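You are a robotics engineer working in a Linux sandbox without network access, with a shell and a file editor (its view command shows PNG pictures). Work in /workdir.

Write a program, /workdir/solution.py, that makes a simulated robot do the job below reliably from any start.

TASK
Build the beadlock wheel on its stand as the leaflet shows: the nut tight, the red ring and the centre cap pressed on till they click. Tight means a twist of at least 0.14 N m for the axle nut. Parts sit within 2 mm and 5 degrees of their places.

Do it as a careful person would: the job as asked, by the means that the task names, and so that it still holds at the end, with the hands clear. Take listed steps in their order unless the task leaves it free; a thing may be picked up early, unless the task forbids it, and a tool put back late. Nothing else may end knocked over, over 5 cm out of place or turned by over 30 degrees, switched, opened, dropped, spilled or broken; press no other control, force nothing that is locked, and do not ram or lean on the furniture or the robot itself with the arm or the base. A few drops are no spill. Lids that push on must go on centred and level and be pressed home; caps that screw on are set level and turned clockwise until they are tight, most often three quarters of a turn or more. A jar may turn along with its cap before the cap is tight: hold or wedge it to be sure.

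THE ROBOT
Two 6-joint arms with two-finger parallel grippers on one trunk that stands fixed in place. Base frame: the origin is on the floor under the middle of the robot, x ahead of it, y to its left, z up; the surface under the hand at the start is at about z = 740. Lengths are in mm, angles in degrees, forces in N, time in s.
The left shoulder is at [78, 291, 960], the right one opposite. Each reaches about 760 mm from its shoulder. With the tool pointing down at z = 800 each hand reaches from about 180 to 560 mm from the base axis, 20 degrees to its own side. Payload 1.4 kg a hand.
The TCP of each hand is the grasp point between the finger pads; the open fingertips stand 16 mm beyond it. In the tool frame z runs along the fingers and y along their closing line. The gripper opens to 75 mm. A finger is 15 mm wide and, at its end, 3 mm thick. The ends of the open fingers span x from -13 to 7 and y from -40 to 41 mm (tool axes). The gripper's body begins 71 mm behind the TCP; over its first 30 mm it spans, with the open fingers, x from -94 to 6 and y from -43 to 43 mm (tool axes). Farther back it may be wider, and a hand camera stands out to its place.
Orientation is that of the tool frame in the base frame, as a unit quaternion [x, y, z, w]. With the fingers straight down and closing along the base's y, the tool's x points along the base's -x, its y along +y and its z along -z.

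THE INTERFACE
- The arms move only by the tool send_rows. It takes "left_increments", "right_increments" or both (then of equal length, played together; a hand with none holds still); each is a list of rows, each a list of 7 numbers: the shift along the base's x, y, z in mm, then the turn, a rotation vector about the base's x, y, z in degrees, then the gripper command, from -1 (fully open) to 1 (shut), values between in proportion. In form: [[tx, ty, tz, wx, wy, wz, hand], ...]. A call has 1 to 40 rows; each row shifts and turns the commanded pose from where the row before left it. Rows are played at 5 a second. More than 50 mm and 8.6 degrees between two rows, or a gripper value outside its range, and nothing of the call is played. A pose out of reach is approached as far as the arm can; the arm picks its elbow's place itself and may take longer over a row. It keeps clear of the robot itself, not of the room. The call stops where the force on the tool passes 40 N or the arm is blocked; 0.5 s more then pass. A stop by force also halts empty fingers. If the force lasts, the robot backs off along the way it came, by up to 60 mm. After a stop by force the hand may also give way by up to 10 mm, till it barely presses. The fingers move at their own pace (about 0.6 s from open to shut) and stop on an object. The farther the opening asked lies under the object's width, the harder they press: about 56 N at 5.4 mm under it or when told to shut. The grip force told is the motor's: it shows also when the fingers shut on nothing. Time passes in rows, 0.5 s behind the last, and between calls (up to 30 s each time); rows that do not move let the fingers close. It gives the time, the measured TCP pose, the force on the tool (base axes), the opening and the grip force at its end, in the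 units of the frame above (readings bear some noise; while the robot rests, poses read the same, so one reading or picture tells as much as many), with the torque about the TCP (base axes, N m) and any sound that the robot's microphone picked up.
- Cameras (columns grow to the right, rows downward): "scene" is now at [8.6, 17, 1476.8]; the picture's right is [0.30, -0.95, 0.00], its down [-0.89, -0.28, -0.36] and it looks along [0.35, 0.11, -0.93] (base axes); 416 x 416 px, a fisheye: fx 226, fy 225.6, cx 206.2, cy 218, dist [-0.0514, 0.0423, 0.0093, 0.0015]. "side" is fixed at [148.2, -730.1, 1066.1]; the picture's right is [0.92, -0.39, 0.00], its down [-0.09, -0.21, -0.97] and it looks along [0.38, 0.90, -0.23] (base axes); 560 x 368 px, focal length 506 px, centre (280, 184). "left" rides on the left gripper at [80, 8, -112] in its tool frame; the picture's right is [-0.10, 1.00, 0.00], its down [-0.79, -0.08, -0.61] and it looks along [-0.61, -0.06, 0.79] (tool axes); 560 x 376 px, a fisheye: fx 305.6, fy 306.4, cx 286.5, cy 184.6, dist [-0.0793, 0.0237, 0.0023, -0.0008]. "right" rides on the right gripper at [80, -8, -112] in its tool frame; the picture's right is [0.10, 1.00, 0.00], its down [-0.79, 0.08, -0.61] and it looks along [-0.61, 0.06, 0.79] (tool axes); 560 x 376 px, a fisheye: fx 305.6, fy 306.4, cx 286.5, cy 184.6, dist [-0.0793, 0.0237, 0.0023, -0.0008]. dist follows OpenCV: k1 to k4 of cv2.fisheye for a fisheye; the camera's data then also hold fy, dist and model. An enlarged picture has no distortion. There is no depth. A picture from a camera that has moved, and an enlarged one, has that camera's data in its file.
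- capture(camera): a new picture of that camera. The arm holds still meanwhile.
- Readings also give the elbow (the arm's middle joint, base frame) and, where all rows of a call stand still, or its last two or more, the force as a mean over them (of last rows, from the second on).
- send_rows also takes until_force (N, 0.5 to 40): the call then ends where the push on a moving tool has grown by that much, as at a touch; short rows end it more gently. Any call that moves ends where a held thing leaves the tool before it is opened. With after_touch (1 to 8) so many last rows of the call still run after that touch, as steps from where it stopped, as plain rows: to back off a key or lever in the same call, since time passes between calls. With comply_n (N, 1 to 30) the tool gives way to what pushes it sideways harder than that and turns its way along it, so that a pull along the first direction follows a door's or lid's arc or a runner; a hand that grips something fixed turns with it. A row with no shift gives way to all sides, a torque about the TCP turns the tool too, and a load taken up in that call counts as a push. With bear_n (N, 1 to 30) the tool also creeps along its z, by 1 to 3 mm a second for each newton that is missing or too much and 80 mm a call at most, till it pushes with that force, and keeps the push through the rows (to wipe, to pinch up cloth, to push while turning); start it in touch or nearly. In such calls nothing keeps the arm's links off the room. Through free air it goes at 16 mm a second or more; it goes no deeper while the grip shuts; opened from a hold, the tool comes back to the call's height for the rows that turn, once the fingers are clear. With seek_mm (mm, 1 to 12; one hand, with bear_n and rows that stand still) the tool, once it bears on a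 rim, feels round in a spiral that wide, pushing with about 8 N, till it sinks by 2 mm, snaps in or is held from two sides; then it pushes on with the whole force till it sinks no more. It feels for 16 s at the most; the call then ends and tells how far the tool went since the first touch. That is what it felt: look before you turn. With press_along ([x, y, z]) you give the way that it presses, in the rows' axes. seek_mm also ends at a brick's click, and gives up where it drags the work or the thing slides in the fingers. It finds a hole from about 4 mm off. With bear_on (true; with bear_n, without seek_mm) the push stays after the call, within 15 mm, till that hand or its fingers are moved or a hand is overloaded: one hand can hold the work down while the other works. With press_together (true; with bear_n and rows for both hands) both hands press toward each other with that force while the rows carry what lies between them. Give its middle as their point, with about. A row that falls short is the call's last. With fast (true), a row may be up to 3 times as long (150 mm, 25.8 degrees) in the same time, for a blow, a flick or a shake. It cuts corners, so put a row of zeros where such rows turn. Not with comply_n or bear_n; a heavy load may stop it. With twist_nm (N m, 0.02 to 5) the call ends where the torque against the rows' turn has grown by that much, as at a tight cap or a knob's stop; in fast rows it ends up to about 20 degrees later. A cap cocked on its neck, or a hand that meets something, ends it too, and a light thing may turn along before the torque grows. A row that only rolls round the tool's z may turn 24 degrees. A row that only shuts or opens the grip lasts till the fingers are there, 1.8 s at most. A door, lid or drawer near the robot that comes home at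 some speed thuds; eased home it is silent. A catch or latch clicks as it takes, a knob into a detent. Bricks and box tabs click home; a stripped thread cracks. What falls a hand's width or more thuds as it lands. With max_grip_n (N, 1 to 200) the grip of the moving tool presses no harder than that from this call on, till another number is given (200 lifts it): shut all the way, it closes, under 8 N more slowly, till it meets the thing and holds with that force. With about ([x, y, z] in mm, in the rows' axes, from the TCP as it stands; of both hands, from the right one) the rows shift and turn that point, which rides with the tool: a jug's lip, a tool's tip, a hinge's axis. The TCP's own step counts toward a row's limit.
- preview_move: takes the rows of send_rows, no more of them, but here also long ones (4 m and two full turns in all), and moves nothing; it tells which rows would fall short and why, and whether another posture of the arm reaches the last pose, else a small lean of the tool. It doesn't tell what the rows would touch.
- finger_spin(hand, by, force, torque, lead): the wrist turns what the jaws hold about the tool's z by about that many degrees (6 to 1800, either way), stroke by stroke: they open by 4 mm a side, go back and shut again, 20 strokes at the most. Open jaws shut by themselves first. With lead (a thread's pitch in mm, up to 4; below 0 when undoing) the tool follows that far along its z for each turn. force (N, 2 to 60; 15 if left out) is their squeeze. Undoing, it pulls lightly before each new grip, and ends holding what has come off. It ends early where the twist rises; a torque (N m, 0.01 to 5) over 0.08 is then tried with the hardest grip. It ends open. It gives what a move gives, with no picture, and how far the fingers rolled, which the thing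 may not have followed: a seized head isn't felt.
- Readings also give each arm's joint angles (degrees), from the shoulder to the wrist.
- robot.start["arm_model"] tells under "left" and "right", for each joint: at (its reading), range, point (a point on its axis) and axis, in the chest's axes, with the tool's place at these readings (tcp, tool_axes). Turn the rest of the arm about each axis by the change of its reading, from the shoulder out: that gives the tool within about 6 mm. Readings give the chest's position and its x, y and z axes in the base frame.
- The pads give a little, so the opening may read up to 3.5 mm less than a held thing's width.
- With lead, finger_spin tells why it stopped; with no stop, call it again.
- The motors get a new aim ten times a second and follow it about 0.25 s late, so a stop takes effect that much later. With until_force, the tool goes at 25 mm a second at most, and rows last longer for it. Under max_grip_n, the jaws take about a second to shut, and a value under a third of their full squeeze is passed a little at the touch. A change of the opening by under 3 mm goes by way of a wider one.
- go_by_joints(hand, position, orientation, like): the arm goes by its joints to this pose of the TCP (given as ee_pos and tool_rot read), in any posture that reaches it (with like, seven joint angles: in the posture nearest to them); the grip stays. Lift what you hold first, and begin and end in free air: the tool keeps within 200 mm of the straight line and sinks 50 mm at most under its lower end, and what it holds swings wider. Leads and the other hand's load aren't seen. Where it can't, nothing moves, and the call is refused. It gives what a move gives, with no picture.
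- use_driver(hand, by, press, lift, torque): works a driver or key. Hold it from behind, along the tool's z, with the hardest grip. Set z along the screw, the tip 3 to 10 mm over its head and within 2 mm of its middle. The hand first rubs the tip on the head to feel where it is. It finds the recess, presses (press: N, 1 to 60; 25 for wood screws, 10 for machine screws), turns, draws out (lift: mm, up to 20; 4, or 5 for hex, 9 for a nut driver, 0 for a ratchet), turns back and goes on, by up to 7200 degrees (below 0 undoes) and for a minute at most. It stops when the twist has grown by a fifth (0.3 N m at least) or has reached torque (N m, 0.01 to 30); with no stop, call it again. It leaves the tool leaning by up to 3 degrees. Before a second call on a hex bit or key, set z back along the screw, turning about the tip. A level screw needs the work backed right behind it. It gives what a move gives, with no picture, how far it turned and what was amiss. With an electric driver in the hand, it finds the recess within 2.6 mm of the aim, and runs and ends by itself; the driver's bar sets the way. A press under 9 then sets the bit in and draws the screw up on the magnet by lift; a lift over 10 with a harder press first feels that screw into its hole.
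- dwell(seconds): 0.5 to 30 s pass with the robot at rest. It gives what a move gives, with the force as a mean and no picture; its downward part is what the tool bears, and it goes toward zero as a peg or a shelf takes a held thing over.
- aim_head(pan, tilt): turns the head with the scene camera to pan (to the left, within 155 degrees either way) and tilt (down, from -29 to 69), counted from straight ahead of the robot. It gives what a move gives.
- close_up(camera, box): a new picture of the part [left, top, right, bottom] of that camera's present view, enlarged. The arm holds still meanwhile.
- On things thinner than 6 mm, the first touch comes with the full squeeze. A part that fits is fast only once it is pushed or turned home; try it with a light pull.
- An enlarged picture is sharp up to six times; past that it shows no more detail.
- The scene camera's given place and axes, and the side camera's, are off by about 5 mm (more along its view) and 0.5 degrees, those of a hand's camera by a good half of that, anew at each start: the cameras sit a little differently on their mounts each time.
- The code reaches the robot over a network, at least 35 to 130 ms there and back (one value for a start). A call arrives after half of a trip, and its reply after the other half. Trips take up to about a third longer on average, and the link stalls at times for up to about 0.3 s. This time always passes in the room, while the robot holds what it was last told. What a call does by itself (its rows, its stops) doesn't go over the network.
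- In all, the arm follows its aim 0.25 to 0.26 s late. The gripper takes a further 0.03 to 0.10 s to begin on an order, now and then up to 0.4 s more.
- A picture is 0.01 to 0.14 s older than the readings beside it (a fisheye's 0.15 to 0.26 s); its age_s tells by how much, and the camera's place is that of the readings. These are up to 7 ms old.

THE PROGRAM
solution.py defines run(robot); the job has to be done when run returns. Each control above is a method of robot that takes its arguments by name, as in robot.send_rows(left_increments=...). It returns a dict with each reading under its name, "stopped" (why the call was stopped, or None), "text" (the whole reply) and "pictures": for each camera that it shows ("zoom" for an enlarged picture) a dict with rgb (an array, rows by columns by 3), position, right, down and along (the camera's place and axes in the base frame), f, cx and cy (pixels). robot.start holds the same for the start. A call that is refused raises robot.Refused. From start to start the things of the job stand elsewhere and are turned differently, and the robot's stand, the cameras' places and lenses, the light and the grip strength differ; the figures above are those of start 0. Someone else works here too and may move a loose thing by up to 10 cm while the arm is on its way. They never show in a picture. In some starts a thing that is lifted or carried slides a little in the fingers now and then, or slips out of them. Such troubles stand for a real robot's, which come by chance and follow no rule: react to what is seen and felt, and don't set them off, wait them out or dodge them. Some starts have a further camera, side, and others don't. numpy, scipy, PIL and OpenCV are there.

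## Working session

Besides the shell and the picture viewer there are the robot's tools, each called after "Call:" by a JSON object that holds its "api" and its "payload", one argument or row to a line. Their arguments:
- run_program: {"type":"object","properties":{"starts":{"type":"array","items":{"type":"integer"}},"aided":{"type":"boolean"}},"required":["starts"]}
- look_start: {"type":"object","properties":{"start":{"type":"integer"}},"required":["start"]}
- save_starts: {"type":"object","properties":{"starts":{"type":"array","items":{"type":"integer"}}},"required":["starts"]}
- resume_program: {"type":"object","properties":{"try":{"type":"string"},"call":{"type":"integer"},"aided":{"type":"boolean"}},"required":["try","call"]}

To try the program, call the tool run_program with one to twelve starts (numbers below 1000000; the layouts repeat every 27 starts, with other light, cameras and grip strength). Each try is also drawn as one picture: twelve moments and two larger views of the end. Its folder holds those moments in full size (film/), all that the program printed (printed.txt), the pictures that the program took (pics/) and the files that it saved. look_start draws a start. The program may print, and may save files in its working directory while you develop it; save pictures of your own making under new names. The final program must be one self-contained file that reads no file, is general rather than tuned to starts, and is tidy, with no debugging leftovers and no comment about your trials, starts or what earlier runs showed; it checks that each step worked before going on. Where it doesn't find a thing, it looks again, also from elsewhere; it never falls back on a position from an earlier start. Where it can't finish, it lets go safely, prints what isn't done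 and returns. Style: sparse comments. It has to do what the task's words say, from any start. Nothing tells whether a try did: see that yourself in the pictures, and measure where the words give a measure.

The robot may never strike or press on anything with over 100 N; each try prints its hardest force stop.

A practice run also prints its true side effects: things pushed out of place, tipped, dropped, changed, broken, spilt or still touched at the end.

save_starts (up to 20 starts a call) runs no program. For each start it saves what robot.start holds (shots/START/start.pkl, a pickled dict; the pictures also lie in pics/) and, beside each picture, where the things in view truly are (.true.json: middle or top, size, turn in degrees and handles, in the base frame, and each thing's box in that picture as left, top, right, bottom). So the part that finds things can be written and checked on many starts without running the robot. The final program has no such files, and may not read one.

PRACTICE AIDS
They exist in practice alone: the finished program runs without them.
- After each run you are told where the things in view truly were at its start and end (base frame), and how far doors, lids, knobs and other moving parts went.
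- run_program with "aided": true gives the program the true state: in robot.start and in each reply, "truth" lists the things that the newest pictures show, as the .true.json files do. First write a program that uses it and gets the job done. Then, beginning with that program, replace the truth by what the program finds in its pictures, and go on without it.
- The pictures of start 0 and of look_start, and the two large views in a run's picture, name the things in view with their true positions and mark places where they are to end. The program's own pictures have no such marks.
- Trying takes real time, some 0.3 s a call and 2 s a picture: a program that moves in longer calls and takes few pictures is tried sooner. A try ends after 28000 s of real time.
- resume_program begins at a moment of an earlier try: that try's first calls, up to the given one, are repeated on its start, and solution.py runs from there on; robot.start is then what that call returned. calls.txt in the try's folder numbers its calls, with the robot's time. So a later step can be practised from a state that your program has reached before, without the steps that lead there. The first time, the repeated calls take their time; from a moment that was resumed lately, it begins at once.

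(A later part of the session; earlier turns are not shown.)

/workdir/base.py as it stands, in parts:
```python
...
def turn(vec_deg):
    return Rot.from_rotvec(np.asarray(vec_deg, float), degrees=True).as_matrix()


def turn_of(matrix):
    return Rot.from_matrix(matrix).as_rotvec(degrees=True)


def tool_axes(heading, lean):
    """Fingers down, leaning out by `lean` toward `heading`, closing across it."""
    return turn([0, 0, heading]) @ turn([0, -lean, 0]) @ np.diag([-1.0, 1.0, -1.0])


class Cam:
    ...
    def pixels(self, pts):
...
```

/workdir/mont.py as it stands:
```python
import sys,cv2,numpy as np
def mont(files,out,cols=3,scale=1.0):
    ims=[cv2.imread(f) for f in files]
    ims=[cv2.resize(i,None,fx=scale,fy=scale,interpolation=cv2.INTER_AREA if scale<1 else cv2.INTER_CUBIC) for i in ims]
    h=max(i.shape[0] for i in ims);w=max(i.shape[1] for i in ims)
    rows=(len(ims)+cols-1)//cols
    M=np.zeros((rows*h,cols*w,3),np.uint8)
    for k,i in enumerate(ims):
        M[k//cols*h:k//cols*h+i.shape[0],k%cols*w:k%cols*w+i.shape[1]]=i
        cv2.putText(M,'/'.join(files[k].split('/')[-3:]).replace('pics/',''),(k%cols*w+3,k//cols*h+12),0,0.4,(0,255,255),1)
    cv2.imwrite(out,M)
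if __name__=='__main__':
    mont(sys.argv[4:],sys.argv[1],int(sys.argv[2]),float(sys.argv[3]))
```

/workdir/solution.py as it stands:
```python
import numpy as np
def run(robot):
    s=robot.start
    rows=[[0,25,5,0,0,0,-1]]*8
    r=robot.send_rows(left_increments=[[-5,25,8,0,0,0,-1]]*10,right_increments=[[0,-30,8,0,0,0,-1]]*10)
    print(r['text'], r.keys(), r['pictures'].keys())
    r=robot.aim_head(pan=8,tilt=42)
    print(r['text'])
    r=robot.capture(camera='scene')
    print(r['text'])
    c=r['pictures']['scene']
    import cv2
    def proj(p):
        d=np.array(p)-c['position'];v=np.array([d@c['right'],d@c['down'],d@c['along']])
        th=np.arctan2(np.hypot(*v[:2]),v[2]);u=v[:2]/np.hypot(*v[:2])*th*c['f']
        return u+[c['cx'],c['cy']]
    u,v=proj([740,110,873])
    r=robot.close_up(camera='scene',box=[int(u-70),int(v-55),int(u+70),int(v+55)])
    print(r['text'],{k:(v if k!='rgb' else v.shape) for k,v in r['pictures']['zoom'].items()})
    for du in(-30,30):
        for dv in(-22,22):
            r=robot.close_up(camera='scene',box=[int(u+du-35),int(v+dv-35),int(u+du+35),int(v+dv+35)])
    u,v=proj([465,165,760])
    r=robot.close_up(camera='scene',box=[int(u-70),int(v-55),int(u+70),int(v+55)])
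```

```bash
cd /workdir; cat > dev0.py <<'E'

class Arm:
    def __init__(self, robot, side):
        self.robot, self.side = robot, side
        self.r = robot.start
        self.read(robot.start)
        self.cp, self.cR = self.p.copy(), self.R.copy()
        self.grip = -1.0 if self.gap>70 else 1.0
    def read(self, r):
        self.r=r; s=self.side
        self.p=np.array(r[s+'_ee_pos']); self.R=Rot.from_quat(r[s+'_tool_rot']).as_matrix()
        self.F=np.array(r[s+'_contact_force']); self.T=np.array(r[s+'_torque']); self.gap=r[s+'_finger_gap']
        self.q=np.array(r[s+'_joint angles'])[[0,1,3,4,5,6]]
    def rows(self, rows, **kw):
        r=self.robot.send_rows(**{self.side+'_increments':[[float(x) for x in w] for w in rows]},**kw)
        self.read(r)
        for w in rows:
            self.cp=self.cp+np.array(w[:3]); self.cR=turn(w[3:6])@self.cR
        return r
    def move(self,p=None,R=None,step=30,hold=1,**kw):
        d=np.zeros(3) if p is None else np.array(p,float)-self.cp
        w=np.zeros(3) if R is None else turn_of(R@self.cR.T)
        n=int(max(1,np.ceil(np.linalg.norm(d)/step),np.ceil(np.linalg.norm(w)/6)))
        return self.rows([[*(d/n),*(w/n),self.grip]]*n+[[0]*6+[self.grip]]*hold,**kw)
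    def log(self,tag=''):
        print(tag,'t',self.r['time'],'p',self.p,'err',np.round(self.p-self.cp,1),np.round(turn_of(self.R@self.cR.T),1),'F',self.F,'T',self.T,'gap',self.gap,'q',self.q,self.r['stopped'], [ (k,v) for k,v in self.r.items() if 'reach' in k or 'sound' in k])

def zoom(robot,name,cam,pt,half):
    u,v=cam.pixels(pt)
    h=half*376/560 if name!='scene' else half
    return robot.close_up(camera=name,box=[int(u-half),int(v-h),int(u+half),int(v+h)])
E
cat > e1.py <<'E'

def run(robot):
    L=Arm(robot,'left');Rr=Arm(robot,'right')
    print(robot.start['truth'][:3])
    Rr.move([260,-300,980]);Rr.log('park')
    P={'hub':[350,168,758],'back':[320,329,748],'tyre':[472,311,762],'front':[467,32,753],'nut':[365,72,748],'ring':[583,102,743],'cap':[312,68,745],'stand':[465,165,790],'brass':[381,-103,753]}
    for n,p in P.items():
        p=np.array(p,float)
        head=np.degrees(np.arctan2(p[1]-300,p[0]-60))
        for lean in (40,0):
            if lean==0 and np.hypot(p[0]-60,p[1]-300)>450: continue
            R=tool_axes(head,lean)
            top={'stand':60,'tyre':65}.get(n,48)
            t=p+[0,0,top]-R[:,2]*10
            L.move([L.cp[0],L.cp[1],880]);L.move([t[0],t[1],880],R);L.move(t);L.log(n+str(lean))
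            c=Cam(robot.capture(camera='left')['pictures']['left'])
            r=zoom(robot,'left',c,p,{'tyre':170,'stand':200}.get(n,100))
            print(r['text'],{k:(v if k!='rgb' else v.shape) for k,v in r['pictures']['zoom'].items()})
    L.move([L.cp[0],L.cp[1],880])
    L.move([465,165,860],tool_axes(-18,20));L.log('s')
    for ax in range(3):
        for sg in(1,-1):
            for i in range(6):
                L.move(L.cp+np.eye(3)[ax]*sg*1.0);L.log(f'ax{ax} {sg}')
E
cat base.py dev0.py e1.py > solution.py
```

```text
(no output)
```

Call:
{"api": "run_program", "payload": {
  "starts": [2],
  "aided": true
}}

```text
start 2: the program crashed; ended at 18 s after 16 calls; force stops 0; side effects: none; picture: runs/004_start2/film.png
truly, at the start (base frame, mm): hexagon hub middle [350.0, 168.0, 758.0], turned -35.0 degrees; back rim half middle [320.0, 329.0, 748.0], turned 13.0 degrees; brass weight ring middle [381.0, -103.0, 753.0], turned 50.0 degrees; crawler tyre middle [472.0, 311.0, 762.0], turned -101.0 degrees; front rim half middle [467.0, 32.0, 753.0], turned -161.0 degrees; axle nut middle [365.0, 72.0, 748.0], turned -16.0 degrees; beadlock ring middle [583.0, 102.0, 743.0], turned -93.0 degrees; centre cap middle [312.0, 68.0, 745.0], turned -90.0 degrees; wheel stand middle [465.0, 165.0, 776.0], turned -90.0 degrees; printed bumper middle [420.0, -185.0, 749.0], turned -6.0 degrees; brown mailer left inner wall middle [402.0, -299.0, 741.0], turned to -0.0 degrees (shut 90.0, open 0.0); brown mailer left wall top middle [402.0, -330.0, 741.0], turned to -0.0 degrees (shut 90.0, open 0.0); brown mailer left front ear middle [323.0, -373.0, 741.0], turned to -0.0 degrees (shut 90.0, open 0.0); brown mailer left outer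 wall middle [402.0, -363.0, 741.0], turned to -0.0 degrees (shut 90.0, open 0.0); door lever middle [139.0, 572.0, 1021.0], turned to -0.0 degrees (shut 0.0, open 40.0); wheel leaflet middle [740.0, 110.0, 873.0], turned -90.0 degrees
truly, at the end (base frame, mm): hexagon hub middle [350.0, 168.0, 758.0], turned -35.0 degrees; back rim half middle [320.0, 329.0, 748.0], turned 13.0 degrees; brass weight ring middle [381.0, -103.0, 753.0], turned 50.0 degrees; crawler tyre middle [472.0, 311.0, 762.0], turned -101.0 degrees; front rim half middle [467.0, 32.0, 753.0], turned -161.0 degrees; axle nut middle [365.0, 72.0, 748.0], turned -16.0 degrees; beadlock ring middle [583.0, 102.0, 743.0], turned -93.0 degrees; centre cap middle [312.0, 68.0, 745.0], turned -90.0 degrees; wheel stand middle [465.0, 165.0, 776.0], turned -90.0 degrees; brown mailer left front ear middle [323.0, -373.0, 741.0], turned to -0.0 degrees (shut 90.0, open 0.0); brown mailer left inner wall middle [402.0, -299.0, 741.0], turned to -0.0 degrees (shut 90.0, open 0.0); brown mailer left wall top middle [402.0, -330.0, 741.0], turned to -0.0 degrees (shut 90.0, open 0.0); brown mailer left outer wall middle [402.0, -363.0, 741.0], turned to -0.0 degrees (shut 90.0, open 0.0); printed bumper middle [420.0, -185.0, 749.0], turned -6.0 degrees; brown mailer front wall middle [322.0, -480.0, 741.0], turned to 0.0 degrees (shut 90.0, open 0.0); brown mailer middle [402.0, -480.0, 741.0], turned -90.0 degrees
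truly, parts that move: brown mailer left inner wall turns from 90 (shut) to 0 (open) degrees: -0 at the start, -0 to -0 on the way, -0 at the end; brown mailer left wall top turns from 90 (shut) to 0 (open) degrees: -0 at the start, -0 to -0 on the way, -0 at the end; brown mailer left front ear turns from 90 (shut) to 0 (open) degrees: -0 at the start, -0 to -0 on the way, -0 at the end; brown mailer left outer wall turns from 90 (shut) to 0 (open) degrees: -0 at the start, -0 to -0 on the way, -0 at the end; door lever turns from 0 (shut) to 40 (open) degrees: -0 at the start, -0 to -0 on the way, -0 at the end; brown mailer front wall turns from 90 (shut) to 0 (open) degrees: 0 at the start, 0 to 0 on the way, 0 at the end
': 'back rim half', 'centre': [320.0, 329.0, 748.0], 'size': [56.0, 56.0, 15.0], 'yaw': 13.0, 'tilt': 0, 'foot_top_z': [740.0, 755.0]}, {'name': 'brass weight ring', 'centre': [381.0, -103.0, 753.0], 'size': [51.0, 51.0, 26.0], 'yaw': 50.0, 'tilt': 0, 'foot_top_z': [740.0, 766.0]}]
park t 2.6 p [ 264.5 -300.   979.1] err [ 4.5  0.  -0.9] [-0.7 -0.2 -0.9] F [3.2 0.2 0.1] T [ 0.   -0.05 -0.01] gap 75.0 q [  0.   -5.1 109.6  75.5  90.1   0.3] None []
hub40 t 7.8 p [344.  171.5 817.6] err [-0.1  0.8  3.9] [-0.1  0.6  0.8] F [0.7 0.  2.2] T [0.02 0.14 0.03] gap 75.1 q [ 24.3   2.1 151.4 -13.1  90.    0.7] None []
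2.24 times; it has an f, cx and cy of its own {'position': array([226.9, 231.2, 852.4]), 'right': array([0.4681, 0.8819, 0.0556]), 'down': array([ 0.1632, -0.1481,  0.9754]), 'along': array([ 0.8685, -0.4475, -0.2133]), 'f': 685.6, 'cx': 300.0, 'cy': 591.6, 'age_s': 0.171, 'rgb': (560, 560, 3)}
hub0 t 13.0 p [352.5 167.  824.3] err [ 2.5 -1.   8.3] [-0.5 -0.4  0.5] F [0.4 0.6 1.9] T [-0.05  0.09  0.01] gap 75.1 q [ 24.3  28.4 105.7  45.4  89.7   0.3] None []
2.41 times; it has an f, cx and cy of its own {'position': array([282.2, 206.7, 934.2]), 'right': array([ 0.4927,  0.8702, -0.0032]), 'down': array([ 0.6821, -0.3838,  0.6226]), 'along': array([ 0.5405, -0.3088, -0.7826]), 'f': 735.9, 'cx': 281.3, 'cy': 494.6, 'age_s': 0.181, 'rgb': (560, 560, 3)}
back40 t 18.2 p [305.1 327.2 830.7] err [-8.5 -1.1 27. ] [-0.1  2.8  0.6] F [-0.3 -1.4  0.9] T [0.03 0.06 0.08] gap 75.1 q [ -6.  -16.4 160.9  -1.6  90.7   0.7] None [('left hand out of reach, approached as far as the arm can', "row 2 (row 2: the arm would meet the robot's body; short by 3.0 mm and 0.0 degrees)")]
Traceback (most recent call last):
  File "solution.py", line 127, in run
    r=zoom(robot,'left',c,p,{'tyre':170,'stand':200}.get(n,100))
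  File "solution.py", line 110, in zoom
    return robot.close_up(camera=name,box=[int(u-half),int(v-h),int(u+half),int(v+h)])
           ~~~~~~~~~~~~~~^^^^^^^^^^^^^^^^^^^^^^^^^^^^^^^^^^^^^^^^^^^^^^^^^^^^^^^^^^^^^
Refused: -22 is not a number from 0 to 376
```

```bash
cd /workdir; cat > lay2.py <<'E'
import json,pickle,glob,numpy as np
np.set_printoptions(suppress=True)
def truth(s):
    T={}
    for f in glob.glob(f'shots/{s%27}/pics/*.true.json'):
        for t in json.load(open(f))['things']: T[t['name']]=t
    return T
if __name__=='__main__':
  for s in range(27):
    T=truth(s)
    st=T['wheel stand'];a=np.radians(st['yaw']+90);R=np.array([[np.cos(a),np.sin(a)],[-np.sin(a),np.cos(a)]])
    o=f"{s:2d} "
    for n in ['hexagon hub','back rim half','crawler tyre','brass weight ring','front rim half','axle nut','beadlock ring','centre cap','wheel leaflet','printed bumper','door lever']:
        if n in T:
            v=R@(np.array(T[n]['centre'][:2])-st['centre'][:2]); o+=f"{n[:4]}({v[0]:.0f},{v[1]:.0f}) "
            if n=='wheel leaflet': o+=f"{T[n]['yaw']-st['yaw']:.0f} "
    print(o)
    print('     L',[int(np.hypot(T[n]['centre'][0]-60,T[n]['centre'][1]-300)) for n in ['wheel stand','hexagon hub','back rim half','crawler tyre','brass weight ring','front rim half','axle nut','beadlock ring','centre cap']],'R',[int(np.hypot(T[n]['centre'][0]-60,T[n]['centre'][1]+300)) for n in ['wheel stand','hexagon hub','back rim half','crawler tyre','brass weight ring','front rim half','axle nut','beadlock ring','centre cap']])
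E
python3 lay2.py
python3 - <<'E'
import re
s=open('/workdir/dev0.py').read()
s=s[:s.index('def zoom')]+'''def zoom(robot,name,cam,pt,half):
    u,v=cam.pixels(pt)
    H,W=cam.rgb.shape[:2]
    u=np.clip(u,half,W-half);v=np.clip(v,half,H-half)
    return robot.close_up(camera=name,box=[int(u-half),int(v-half),int(u+half),int(v+half)])
'''
open('/workdir/dev0.py','w').write(s)
s=open('/workdir/e1.py').read()
s=s.replace("(40,0)","(25,0)").replace("t=p+[0,0,top]-R[:,2]*10","t=p+[0,0,top]+turn([0,0,head])@[-25-lean,0,0]").replace(".get(n,48)",".get(n,30)").replace("get(n,100)","get(n,70)").replace("'tyre':170,'stand':200","'tyre':120,'stand':130").replace("    print(robot.start['truth'][:3])\n","").replace("            print(r['text'],","            #print(r['text'],")
open('/workdir/e1.py','w').write(s)
E
cat base.py dev0.py e1.py > solution.py
```

```text
 0 hexa(-109,195) back(-110,102) craw(117,176) bras(-132,-18) fron(128,-149) axle(-68,-103) bead(-129,-233) cent(-40,-174) whee(313,-75) 1 prin(-45,-350) 
     L [545, 523, 474, 711, 412, 663, 466, 424, 499] R [545, 729, 636, 746, 517, 453, 433, 301, 367]
 1 hexa(-91,45) back(-96,184) craw(74,182) bras(-154,-92) fron(-6,-148) axle(116,3) bead(99,-175) cent(-79,-140) whee(309,-88) 7 prin(-45,-350) door(-326,407) 
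     L [484, 397, 434, 590, 340, 497, 600, 606, 425] R [439, 480, 619, 631, 355, 292, 471, 304, 295]
 2 hexa(-115,3) back(-145,164) craw(7,146) bras(-84,-268) fron(2,-133) axle(-100,-93) bead(118,-63) cent(-153,-97) whee(275,-55) 0 prin(-45,-350) door(-326,407) 
     L [426, 318, 261, 412, 515, 487, 380, 559, 342] R [616, 550, 680, 736, 376, 525, 481, 659, 446]
 3 hexa(-152,-86) back(70,-132) craw(46,177) bras(-3,-138) fron(-106,150) axle(-143,-136) bead(-107,-230) cent(-109,7) prin(-45,-350) door(-326,407) 
     L [468, 408, 600, 454, 548, 310, 454, 552, 373] R [545, 376, 529, 705, 461, 595, 347, 327, 475]
 4 hexa(-124,23) back(-138,202) craw(117,163) bras(-115,105) fron(16,-153) axle(-66,-260) bead(119,-64) cent(-150,-119) whee(291,-52) -1 prin(-45,-350) door(-326,407) 
     L [538, 418, 475, 689, 451, 557, 508, 653, 389] R [497, 507, 687, 686, 590, 355, 229, 479, 368]
 5 hexa(-174,105) back(-130,190) craw(25,161) bras(-116,-75) fron(50,-124) axle(-28,-150) bead(-75,-228) cent(105,52) prin(-46,-350) 
     L [558, 448, 535, 645, 427, 586, 507, 465, 674] R [595, 692, 774, 757, 509, 488, 442, 358, 672]
 6 hexa(104,-67) back(-156,198) craw(94,169) bras(-114,110) fron(54,-158) axle(-22,-128) bead(-100,-146) cent(110,-1) whee(303,-57) -4 prin(-45,-349) 
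     L [497, 590, 451, 642, 431, 541, 463, 386, 605] R [538, 495, 738, 720, 646, 394, 408, 390, 559]
 7 hexa(85,-79) back(-134,-120) craw(82,150) bras(-133,10) fron(-75,-250) axle(-53,177) bead(139,10) cent(57,-216) whee(323,5) -3 prin(-45,-349) 
     L [497, 570, 350, 623, 372, 433, 519, 635, 551] R [538, 478, 420, 699, 549, 284, 712, 579, 339]
 8 hexa(-102,-235) back(-115,135) craw(72,161) bras(-141,-30) fron(-35,-109) axle(122,54) bead(67,-197) cent(-119,-181) prin(-45,-351) door(-326,407) 
     L [637, 560, 555, 741, 494, 601, 766, 715, 530] R [528, 272, 627, 705, 460, 415, 634, 400, 317]
 9 hexa(109,68) back(127,-102) craw(78,174) bras(-135,94) fron(103,-193) axle(119,-6) bead(-33,-153) cent(-117,35) whee(293,-120) -3 prin(-45,-349) door(-327,407) 
     L [497, 620, 612, 630, 405, 593, 612, 454, 395] R [538, 625, 471, 721, 632, 378, 558, 382, 571]
10 hexa(-190,-19) back(-185,189) craw(-50,179) bras(-109,41) fron(-91,-281) axle(91,152) bead(-11,-142) cent(104,-114) prin(-45,-350) door(-326,407) 
     L [491, 334, 270, 405, 374, 591, 546, 551, 633] R [615, 476, 661, 718, 572, 387, 787, 521, 634]
11 hexa(-54,-257) back(129,16) craw(112,173) bras(-93,197) fron(-148,-71) axle(-110,107) bead(71,-163) cent(8,158) whee(300,-79) -1 prin(-45,-350) door(-326,407) 
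     L [538, 519, 668, 688, 510, 386, 456, 613, 585] R [497, 234, 555, 694, 681, 416, 592, 369, 654]
12 hexa(-116,98) back(-54,173) craw(71,165) bras(-130,24) fron(-122,-97) axle(9,-262) bead(-66,-200) cent(91,-86) prin(-45,-350) door(-327,407) 
     L [545, 467, 557, 665, 426, 412, 564, 477, 625] R [545, 632, 710, 723, 558, 437, 297, 337, 491]
13 hexa(-71,-213) back(-93,187) craw(110,180) bras(116,51) fron(99,-124) axle(-110,117) bead(-122,-62) cent(-173,35) whee(308,-96) 4 prin(-45,-350) door(-326,407) 
     L [484, 459, 438, 624, 603, 594, 395, 365, 315] R [439, 222, 623, 637, 516, 348, 553, 378, 483]
14 hexa(-78,97) back(-126,-85) craw(41,164) bras(-145,63) fron(71,-141) axle(-109,-18) bead(-8,-234) cent(-158,155) whee(275,2) -9 prin(-45,-350) door(-326,407) 
     L [538, 482, 409, 617, 408, 611, 427, 554, 434] R [497, 582, 400, 666, 549, 389, 466, 271, 641]
15 hexa(-99,218) back(-129,47) craw(53,175) bras(-176,-43) fron(75,-163) axle(-47,-118) bead(-98,-187) cent(-88,159) whee(303,-51) -4 prin(-45,-350) door(-326,407) 
     L [484, 447, 360, 568, 310, 579, 450, 424, 430] R [439, 653, 486, 619, 408, 303, 317, 250, 594]
16 hexa(-134,-106) back(-151,199) craw(23,162) bras(-128,101) fron(45,-140) axle(-60,-100) bead(-35,-257) cent(-95,42) whee(274,-113) -3 prin(-45,-349) door(-327,407) 
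     L [497, 350, 455, 576, 414, 531, 425, 473, 418] R [538, 434, 739, 701, 639, 408, 434, 278, 577]
17 hexa(113,233) back(-159,164) craw(39,140) bras(-153,20) fron(32,-135) axle(-115,-136) bead(-62,-262) cent(-83,-190) prin(-45,-350) 
     L [325, 543, 314, 428, 203, 337, 191, 284, 234] R [777, 1036, 891, 921, 750, 670, 609, 514, 570]
18 hexa(-68,105) back(-156,185) craw(49,161) bras(-88,-138) fron(-176,43) axle(-138,-206) bead(16,-266) cent(22,-138) prin(-46,-350) door(-327,407) 
     L [558, 537, 513, 666, 447, 412, 399, 560, 557] R [595, 690, 771, 762, 447, 631, 379, 343, 466]
19 hexa(-39,176) back(-27,-165) craw(76,172) bras(-69,-264) fron(-167,-48) axle(98,-25) bead(127,-217) cent(-121,107) whee(301,7) -1 prin(-45,-349) door(-327,407) 
     L [497, 530, 461, 627, 443, 324, 588, 620, 423] R [538, 710, 370, 719, 270, 497, 533, 368, 644]
20 hexa(-167,171) back(-86,115) craw(38,140) bras(-132,33) fron(54,-142) axle(100,-52) bead(-62,-148) cent(-178,-126) whee(260,-26) -10 prin(-45,-350) door(-326,407) 
     L [484, 365, 418, 543, 354, 554, 586, 444, 327] R [439, 615, 550, 583, 473, 314, 414, 286, 330]
21 hexa(-130,-4) back(-103,122) craw(27,158) bras(-110,-66) fron(-11,-163) axle(-180,-83) bead(-161,-158) cent(104,-233) whee(304,-38) 4 prin(-45,-349) door(-327,407) 
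     L [497, 370, 446, 578, 378, 477, 306, 327, 601] R [538, 534, 657, 698, 471, 374, 467, 389, 343]
22 hexa(145,70) back(-6,141) craw(129,173) bras(134,-18) fron(53,-251) axle(38,-177) bead(-120,-19) cent(-128,-189) whee(318,-52) -1 prin(-45,-349) 
     L [534, 684, 550, 688, 668, 635, 596, 415, 444] R [447, 565, 585, 652, 482, 245, 297, 415, 246]
23 hexa(-174,-211) back(-41,147) craw(84,175) bras(-91,-132) fron(-144,69) axle(147,55) bead(37,-115) cent(127,-132) whee(283,21) -2 prin(-45,-349) 
     L [497, 326, 513, 636, 394, 385, 653, 521, 612] R [538, 343, 681, 723, 403, 608, 625, 431, 443]
24 hexa(120,5) back(-122,33) craw(75,185) bras(-156,-74) fron(82,-133) axle(137,75) bead(89,-240) cent(-52,-150) whee(296,-16) -8 prin(-45,-350) door(-326,407) 
     L [426, 540, 300, 482, 325, 555, 545, 620, 453] R [616, 704, 572, 808, 463, 589, 765, 542, 473]
25 hexa(-49,238) back(114,45) craw(-28,142) bras(-49,-226) fron(104,-173) axle(91,150) bead(-141,-69) cent(-62,-103) whee(283,-35) -1 prin(-45,-349) door(-326,408) 
     L [534, 544, 650, 529, 531, 659, 645, 398, 482] R [447, 674, 528, 582, 216, 337, 617, 366, 335]
26 hexa(126,-71) back(129,62) craw(-22,161) bras(-133,17) fron(57,-161) axle(-109,-64) bead(-49,-152) cent(-30,-290) whee(313,-0) 10 prin(-45,-349) 
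     L [497, 612, 637, 536, 374, 544, 379, 438, 489] R [538, 500, 626, 696, 556, 392, 473, 382, 246]
```

Call:
{"api": "run_program", "payload": {
  "starts": [2],
  "aided": true
}}

```text
start 2: the program ran to its end; ended at 120 s after 114 calls; force stops 0; side effects: none; picture: runs/005_start2/film.png
truly, at the start (base frame, mm): hexagon hub middle [350.0, 168.0, 758.0], turned -35.0 degrees; back rim half middle [320.0, 329.0, 748.0], turned 13.0 degrees; brass weight ring middle [381.0, -103.0, 753.0], turned 50.0 degrees; crawler tyre middle [472.0, 311.0, 762.0], turned -101.0 degrees; front rim half middle [467.0, 32.0, 753.0], turned -161.0 degrees; axle nut middle [365.0, 72.0, 748.0], turned -16.0 degrees; beadlock ring middle [583.0, 102.0, 743.0], turned -93.0 degrees; centre cap middle [312.0, 68.0, 745.0], turned -90.0 degrees; wheel stand middle [465.0, 165.0, 776.0], turned -90.0 degrees; printed bumper middle [420.0, -185.0, 749.0], turned -6.0 degrees; brown mailer left inner wall middle [402.0, -299.0, 741.0], turned to -0.0 degrees (shut 90.0, open 0.0); brown mailer left wall top middle [402.0, -330.0, 741.0], turned to -0.0 degrees (shut 90.0, open 0.0); brown mailer left front ear middle [323.0, -373.0, 741.0], turned to -0.0 degrees (shut 90.0, open 0.0); brown mailer left outer wall middle [402.0, -363.0, 741.0], turned to -0.0 degrees (shut 90.0, open 0.0); door lever middle [139.0, 572.0, 1021.0], turned to -0.0 degrees (shut 0.0, open 40.0); wheel leaflet middle [740.0, 110.0, 873.0], turned -90.0 degrees
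truly, at the end (base frame, mm): hexagon hub middle [350.0, 168.0, 758.0], turned -35.0 degrees; back rim half middle [320.0, 329.0, 748.0], turned 13.0 degrees; brass weight ring middle [381.0, -103.0, 753.0], turned 50.0 degrees; crawler tyre middle [472.0, 311.0, 762.0], turned -101.0 degrees; front rim half middle [467.0, 32.0, 753.0], turned -161.0 degrees; axle nut middle [365.0, 72.0, 748.0], turned -16.0 degrees; beadlock ring middle [583.0, 102.0, 743.0], turned -93.0 degrees; centre cap middle [312.0, 68.0, 745.0], turned -90.0 degrees; wheel stand middle [465.0, 165.0, 776.0], turned -90.0 degrees; brown mailer left front ear middle [323.0, -373.0, 741.0], turned to -0.0 degrees (shut 90.0, open 0.0); wheel leaflet middle [740.0, 110.0, 873.0], turned -90.0 degrees; brown mailer left inner wall middle [402.0, -299.0, 741.0], turned to -0.0 degrees (shut 90.0, open 0.0); brown mailer left wall top middle [402.0, -330.0, 741.0], turned to -0.0 degrees (shut 90.0, open 0.0); brown mailer left outer wall middle [402.0, -363.0, 741.0], turned to -0.0 degrees (shut 90.0, open 0.0); printed bumper middle [420.0, -185.0, 749.0], turned -6.0 degrees; brown mailer front wall middle [322.0, -480.0, 741.0], turned to 0.0 degrees (shut 90.0, open 0.0)
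truly, parts that move: brown mailer left inner wall turns from 90 (shut) to 0 (open) degrees: -0 at the start, -0 to -0 on the way, -0 at the end; brown mailer left wall top turns from 90 (shut) to 0 (open) degrees: -0 at the start, -0 to -0 on the way, -0 at the end; brown mailer left front ear turns from 90 (shut) to 0 (open) degrees: -0 at the start, -0 to -0 on the way, -0 at the end; brown mailer left outer wall turns from 90 (shut) to 0 (open) degrees: -0 at the start, -0 to -0 on the way, -0 at the end; door lever turns from 0 (shut) to 40 (open) degrees: -0 at the start, -0 to -0 on the way, -0 at the end; brown mailer front wall turns from 90 (shut) to 0 (open) degrees: 0 at the start, 0 to 0 on the way, 0 at the end
90.1  0.4] None []
ax1 -1 t 105.8 p [468.  163.1 859. ] err [ 3.  -3.9 -1. ] [ 0.  -0.1 -0.1] F [ 0.6 -0.6  1.7] T [0.01 0.01 0.01] gap 75.1 q [18.5 30.3 94.  35.7 90.1  0.4] None []
ax1 -1 t 106.8 p [467.9 163.1 858.9] err [ 2.9 -2.9 -1.1] [ 0.  -0.1 -0.1] F [-0.6 -0.2  1. ] T [-0.06 -0.05  0.  ] gap 75.1 q [18.5 30.3 94.  35.7 90.1  0.4] None []
ax1 -1 t 107.8 p [468.  162.5 858.8] err [ 3.  -2.5 -1.2] [ 0.  -0.1 -0.1] F [ 0.2 -0.5  0.3] T [-0.06  0.05 -0.03] gap 75.1 q [18.6 30.3 94.  35.7 90.2  0.5] None []
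ax2 1 t 108.8 p [468.  162.8 858.8] err [ 3.  -2.2 -2.2] [ 0.  -0.1 -0.1] F [ 0.7  0.6 -0.1] T [-0.03 -0.04  0.02] gap 75.1 q [18.6 30.3 94.  35.7 90.2  0.4] None []
ax2 1 t 109.8 p [467.9 162.3 858.9] err [ 2.9 -2.7 -3.1] [ 0.1  0.  -0.2] F [-0.7  0.4 -0.6] T [-0.03  0.   -0.03] gap 75.1 q [18.7 30.3 94.  35.7 90.2  0.5] None []
ax2 1 t 110.8 p [468.  162.6 858.9] err [ 3.  -2.4 -4.1] [ 0.  -0.1 -0.1] F [ 0.   0.7 -1.1] T [-0.06 -0.02 -0.05] gap 75.1 q [18.6 30.3 94.  35.7 90.2  0.5] None []
ax2 1 t 111.7 p [467.3 162.6 859. ] err [ 2.3 -2.4 -5. ] [ 0.1  0.1 -0.2] F [-1.5  0.5 -1.1] T [-0.05 -0.05 -0.03] gap 75.1 q [18.7 30.3 94.  35.8 90.2  0.5] None []
ax2 1 t 112.7 p [466.4 162.8 858.9] err [ 1.4 -2.2 -6.1] [ 0.1  0.3 -0.2] F [-0.7  0.5 -1.2] T [-0.04 -0.07 -0.05] gap 75.1 q [18.7 30.3 94.  36.1 90.2  0.5] None []
ax2 1 t 113.7 p [466.  163.3 858.9] err [ 1.  -1.7 -7.1] [ 0.1  0.4 -0.1] F [-1.   0.6 -0.8] T [-0.05 -0.05 -0.04] gap 75.1 q [18.6 30.3 93.9 36.2 90.2  0.5] None []
ax2 -1 t 114.7 p [466.  163.3 859. ] err [ 1.  -1.7 -6. ] [ 0.1  0.4 -0.1] F [-1.3  0.3 -0.4] T [-0.04 -0.06  0.  ] gap 75.1 q [18.6 30.2 93.9 36.2 90.2  0.5] None []
ax2 -1 t 115.7 p [466. 163. 859.] err [ 1. -2. -5.] [ 0.1  0.4 -0.2] F [-0.3 -0.3 -1.6] T [-0.05 -0.04  0.01] gap 75.1 q [18.7 30.3 93.9 36.2 90.2  0.5] None []
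ax2 -1 t 116.7 p [466.  163.2 859. ] err [ 1.  -1.8 -4. ] [ 0.1  0.4 -0.1] F [ 0.4 -0.4  1.2] T [-0.02  0.02  0.03] gap 75.1 q [18.6 30.2 93.9 36.2 90.2  0.5] None []
ax2 -1 t 117.7 p [466.  163.  858.9] err [ 1.  -2.  -3.1] [ 0.1  0.4 -0.2] F [ 0.7 -0.1  0. ] T [-0.01  0.   -0.07] gap 75.1 q [18.7 30.3 93.9 36.2 90.2  0.5] None []
ax2 -1 t 118.7 p [466.  163.  858.9] err [ 1.  -2.  -2.1] [ 0.1  0.4 -0.2] F [ 0.3 -0.1  0.5] T [0. 0. 0.] gap 75.1 q [18.7 30.3 93.9 36.2 90.2  0.5] None []
ax2 -1 t 119.7 p [466.  163.2 858.9] err [ 1.  -1.8 -1.1] [ 0.1  0.4 -0.1] F [ 1.7 -0.6 -0.2] T [-0.01  0.02 -0.02] gap 75.1 q [18.6 30.3 94.  36.2 90.2  0.5] None []
```

```bash
cd /workdir; cut -c1-170 runs/005_start2/printed.txt | head -42; cd runs/005_start2/pics; ls *zoom.png | wc -l;  python3 ../../../mont.py /workdir/v/a.png 3 1 $(ls *zoom*.png | sed -n 1,9p); python3 ../../../mont.py /workdir/v/b.png 3 1 $(ls *zoom*.png | sed -n '10,18p')
```

```text
park t 2.6 p [ 264.6 -299.8  979.2] err [ 4.6  0.2 -0.8] [-0.7 -0.2 -0.8] F [3.  0.2 0. ] T [ 0.   -0.05 -0.01] gap 75.0 q [ 1.000e-01 -5.000e+00  1.096e+02  7.560e+01  9
hub25 t 7.6 p [303.9 188.6 792.5] err [-0.6 -0.1  4.5] [-0.1  0.6  0.6] F [0.8 0.4 2.3] T [0.01 0.06 0.02] gap 75.1 q [ 24.4   5.7 148.1   1.7  89.9   0.6] None []
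hub0 t 12.8 p [330.4 176.7 794.5] err [ 3.2 -1.7  6.5] [-0.4 -0.2  0.5] F [-0.7  0.3  1.8] T [0.   0.07 0.03] gap 75.1 q [ 24.3  27.9 114.7  37.1  89.7   0.3] None []
back25 t 18.2 p [269.7 322.2 804.1] err [-0.6 -1.3 26.1] [ 0.5  0.9 -0. ] F [-0.2 -1.2  1.5] T [0.04 0.08 0.07] gap 75.1 q [ -5.4  -9.8 158.7   7.   91.    0.7] None [('l
back0 t 23.1 p [297.8 325.3 780.4] err [ 2.6 -0.9  2.4] [ 0.5  0.1 -0.2] F [-0.2  0.3  1.9] T [0.   0.03 0.03] gap 75.1 q [ -5.8  20.8 130.6  28.8  90.5   0.4] None []
tyre25 t 27.9 p [422.7 311.6 829. ] err [0.7 1.9 2. ] [0.5 0.5 0.5] F [0.3 0.9 1.8] T [-0.02  0.07  0.05] gap 75.1 q [ -1.5  17.1 122.2  16.2  90.6   0.2] None []
tyre0 t 32.4 p [448.8 312.1 831.5] err [1.8 1.8 4.5] [ 0.5 -0.2  0.3] F [0.8 1.  1.2] T [0.06 0.05 0.03] gap 75.1 q [-1.6 41.6 82.1 56.2 90.4  0.2] None []
front25 t 38.0 p [426.8  55.8 789.1] err [ 1.6 -3.7  6.1] [-0.5  0.3  0. ] F [ 1.  -1.5  2.5] T [ 0.01  0.1  -0.03] gap 75.1 q [ 33.4  35.9 103.9  15.2  89.6   0.4] None 
nut25 t 43.1 p [326.1  99.7 780.9] err [ 1.1 -2.2  2.9] [-0.2  0.7  0.3] F [ 0.9 -0.9  1.9] T [0.   0.11 0.01] gap 75.1 q [ 36.7  19.6 133.4   2.5  89.5   0.4] None []
nut0 t 48.4 p [347.6  83.7 782.1] err [ 2.6 -3.3  4.1] [-0.5  0.4  0.2] F [ 1.3 -0.2  1.3] T [0.01 0.12 0.08] gap 75.1 q [36.7 40.8 96.  43.2 89.4  0. ] None []
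ring25 t 53.9 p [538.1 116.2 780.5] err [ 1.9 -3.5  7.5] [ 0.3 -0.1 -0.5] F [ 1.2 -0.9  1.8] T [ 0.01  0.07 -0.05] gap 75.1 q [21.2 50.6 79.3 25.1 90.3 -0.2] None []
cap25 t 59.9 p [275.5 100.3 775.2] err [ 0.3 -1.6  0.2] [ 0.1  0.5 -0.3] F [1.  0.4 1.7] T [ 0.02  0.11 -0.06] gap 75.1 q [ 4.270e+01  1.430e+01  1.433e+02 -2.000e+00  8.
cap0 t 65.2 p [296.6  81.  778.8] err [ 3.  -3.9  3.8] [-0.4  0.2 -0.2] F [ 0.  -0.7  1.4] T [ 0.02  0.08 -0.01] gap 75.1 q [ 42.6  34.4 108.3  37.1  89.6  -0.2] None []
stand25 t 70.1 p [419.2 179.2 853.3] err [ 1.6 -1.6  3.3] [ 0.7  0.2 -0. ] F [ 0.9 -0.6  2. ] T [ 0.08  0.08 -0.02] gap 75.1 q [1.890e+01 1.720e+01 1.155e+02 2.270e+01 9.
stand0 t 74.1 p [442.6 171.4 855.9] err [ 1.3 -1.5  5.9] [ 0.5 -0.4 -0.5] F [ 0.6 -0.3  2.1] T [ 0.05  0.05 -0.03] gap 75.1 q [18.8 43.2 73.3 63.2 90.6 -0.1] None []
brass25 t 79.4 p [349.6 -67.3 789.6] err [-0.2 -3.4  6.6] [-0.3  0.5  0.1] F [ 0.2 -0.1  1.6] T [ 0.02  0.09 -0.01] gap 75.1 q [51.6 40.8 95.  19.3 89.6  0.4] None []
s t 83.8 p [464.3 162.6 860.9] err [-0.7 -2.4  0.9] [-0.1 -0.5 -0.2] F [-5.8  1.9 -1. ] T [-0.02 -0.07  0.01] gap 75.1 q [18.8 29.1 95.4 35.  90.1  0.5] None []
ax0 1 t 84.8 p [465.  162.4 860.8] err [-1.  -2.6  0.8] [-0.1 -0.4 -0.3] F [-4.4  1.3 -1.2] T [-0.07 -0.04  0.  ] gap 75.1 q [18.8 29.3 95.1 35.2 90.1  0.5] None []
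ax0 1 t 85.8 p [465.6 162.2 859.6] err [-1.4 -2.8 -0.4] [-0.1 -0.3 -0.3] F [-4.4  0.2 -0.1] T [-0.03 -0.07  0.  ] gap 75.1 q [18.8 29.6 94.9 35.3 90.1  0.5] None []
ax0 1 t 86.8 p [467.1 162.  860.3] err [-0.9 -3.   0.3] [-0.1 -0.4 -0.3] F [-4.7  1.7 -0.1] T [-0.03 -0.04 -0.01] gap 75.1 q [18.8 29.8 94.5 35.4 90.1  0.5] None []
ax0 1 t 87.8 p [468.  161.4 860.2] err [-1.  -3.6  0.2] [-0.1 -0.4 -0.3] F [-4.8  1.4 -0.1] T [-0.05 -0.03  0.01] gap 75.1 q [18.7 30.  94.1 35.5 90.1  0.4] None []
ax0 1 t 88.8 p [468.6 161.4 860.2] err [-1.4 -3.6  0.2] [-0.1 -0.4 -0.3] F [-5.5  1.5  0. ] T [-0.01 -0.07 -0.01] gap 75.1 q [18.7 30.2 93.9 35.6 90.1  0.4] None []
ax0 1 t 89.8 p [469.4 161.4 860.4] err [-1.6 -3.6  0.4] [-0.1 -0.4 -0.3] F [-5.   1.1 -0.2] T [-0.07 -0.03  0.  ] gap 75.1 q [18.7 30.3 93.6 35.7 90.1  0.4] None []
ax0 -1 t 90.8 p [469.5 161.4 860.4] err [-0.5 -3.6  0.4] [-0.1 -0.4 -0.2] F [-5.   1.7 -0.7] T [-0.05 -0.06  0.01] gap 75.1 q [18.7 30.3 93.6 35.7 90.1  0.4] None []
ax0 -1 t 91.8 p [469.6 161.4 860.5] err [ 0.6 -3.6  0.5] [-0.1 -0.4 -0.2] F [-3.3  0.3  0.6] T [-0.05 -0.01 -0.01] gap 75.1 q [18.7 30.3 93.6 35.7 90.1  0.5] None []
ax0 -1 t 92.8 p [469.5 161.1 860.6] err [ 1.5 -3.9  0.6] [-0.1 -0.4 -0.2] F [-2.3  0.7  0.3] T [-0.01 -0.04 -0.04] gap 75.1 q [18.8 30.3 93.6 35.7 90.1  0.5] None []
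ax0 -1 t 93.8 p [469.6 161.3 860.6] err [ 2.6 -3.7  0.6] [-0.1 -0.4 -0.2] F [-0.9  0.6 -0.2] T [-0.04  0.01 -0.05] gap 75.1 q [18.7 30.3 93.6 35.7 90.1  0.5] None []
ax0 -1 t 94.8 p [469.6 161.2 860.6] err [ 3.6 -3.8  0.6] [-0.1 -0.4 -0.2] F [-1.7  0.4 -0.2] T [-0.07 -0.03 -0.05] gap 75.1 q [18.7 30.3 93.6 35.7 90.1  0.5] None []
ax0 -1 t 95.8 p [469.5 161.2 860.6] err [ 4.5 -3.8  0.6] [-0.1 -0.4 -0.2] F [ 1.2 -1.  -0.1] T [-0.03  0.   -0.01] gap 75.1 q [18.8 30.3 93.6 35.7 90.1  0.5] None []
ax1 1 t 96.8 p [469.5 161.5 860.6] err [ 4.5 -4.5  0.6] [-0.1 -0.4 -0.2] F [ 1.4 -0.3 -0.1] T [-0.02 -0.01 -0.02] gap 75.1 q [18.7 30.3 93.7 35.7 90.1  0.5] None []
ax1 1 t 97.7 p [469.5 161.7 860.5] err [ 4.5 -5.3  0.5] [-0.1 -0.4 -0.2] F [ 1.4 -0.5  0.8] T [-0.03 -0.04  0.  ] gap 75.1 q [18.7 30.3 93.7 35.7 90.1  0.4] None []
ax1 1 t 98.8 p [469.4 161.9 860.5] err [ 4.4 -6.1  0.5] [-0.1 -0.4 -0.2] F [ 1.5 -0.6  1.3] T [-0.01 -0.02  0.02] gap 75.1 q [18.7 30.3 93.7 35.7 90.1  0.4] None []
ax1 1 t 99.8 p [468.5 162.1 859.6] err [ 3.5 -6.9 -0.4] [-0.1 -0.2 -0.2] F [ 1.8 -1.1  0.3] T [-0.01  0.04  0.01] gap 75.1 q [18.7 30.3 93.9 35.7 90.1  0.4] None []
ax1 1 t 100.8 p [468.2 162.9 859.2] err [ 3.2 -7.1 -0.8] [ 0.  -0.1 -0.1] F [ 3.1 -2.   0.6] T [-0.04  0.02  0.01] gap 75.1 q [18.6 30.2 93.9 35.7 90.1  0.4] None []
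ax1 1 t 101.8 p [468.7 164.3 859.3] err [ 3.7 -6.7 -0.7] [ 0.  -0.1  0. ] F [ 1.9 -0.4  0.9] T [-0.03 -0.01  0.03] gap 75.1 q [18.4 30.3 94.  35.7 90.1  0.4] None []
ax1 -1 t 102.8 p [468.6 164.3 859.3] err [ 3.6 -5.7 -0.7] [ 0.  -0.1  0. ] F [ 1.4 -0.3  0.5] T [-0.04  0.02  0.02] gap 75.1 q [18.4 30.3 94.  35.7 90.1  0.4] None []
ax1 -1 t 103.8 p [468.6 164.3 859.2] err [ 3.6 -4.7 -0.8] [ 0.  -0.1  0. ] F [ 0.5 -0.3  0.1] T [-0.03  0.01  0.04] gap 75.1 q [18.4 30.3 94.  35.7 90.1  0.4] None []
ax1 -1 t 104.8 p [468.4 164.  859.2] err [ 3.4 -4.  -0.8] [ 0.  -0.1  0. ] F [ 0.6 -1.4  1. ] T [-0.02  0.02 -0.01] gap 75.1 q [18.4 30.3 94.  35.7 90.1  0.4] None []
ax1 -1 t 105.8 p [468.  163.1 859. ] err [ 3.  -3.9 -1. ] [ 0.  -0.1 -0.1] F [ 0.6 -0.6  1.7] T [0.01 0.01 0.01] gap 75.1 q [18.5 30.3 94.  35.7 90.1  0.4] None []
ax1 -1 t 106.8 p [467.9 163.1 858.9] err [ 2.9 -2.9 -1.1] [ 0.  -0.1 -0.1] F [-0.6 -0.2  1. ] T [-0.06 -0.05  0.  ] gap 75.1 q [18.5 30.3 94.  35.7 90.1  0.4] None []
ax1 -1 t 107.8 p [468.  162.5 858.8] err [ 3.  -2.5 -1.2] [ 0.  -0.1 -0.1] F [ 0.2 -0.5  0.3] T [-0.06  0.05 -0.03] gap 75.1 q [18.6 30.3 94.  35.7 90.2  0.5] None []
ax2 1 t 108.8 p [468.  162.8 858.8] err [ 3.  -2.2 -2.2] [ 0.  -0.1 -0.1] F [ 0.7  0.6 -0.1] T [-0.03 -0.04  0.02] gap 75.1 q [18.6 30.3 94.  35.7 90.2  0.4] None []
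15
```

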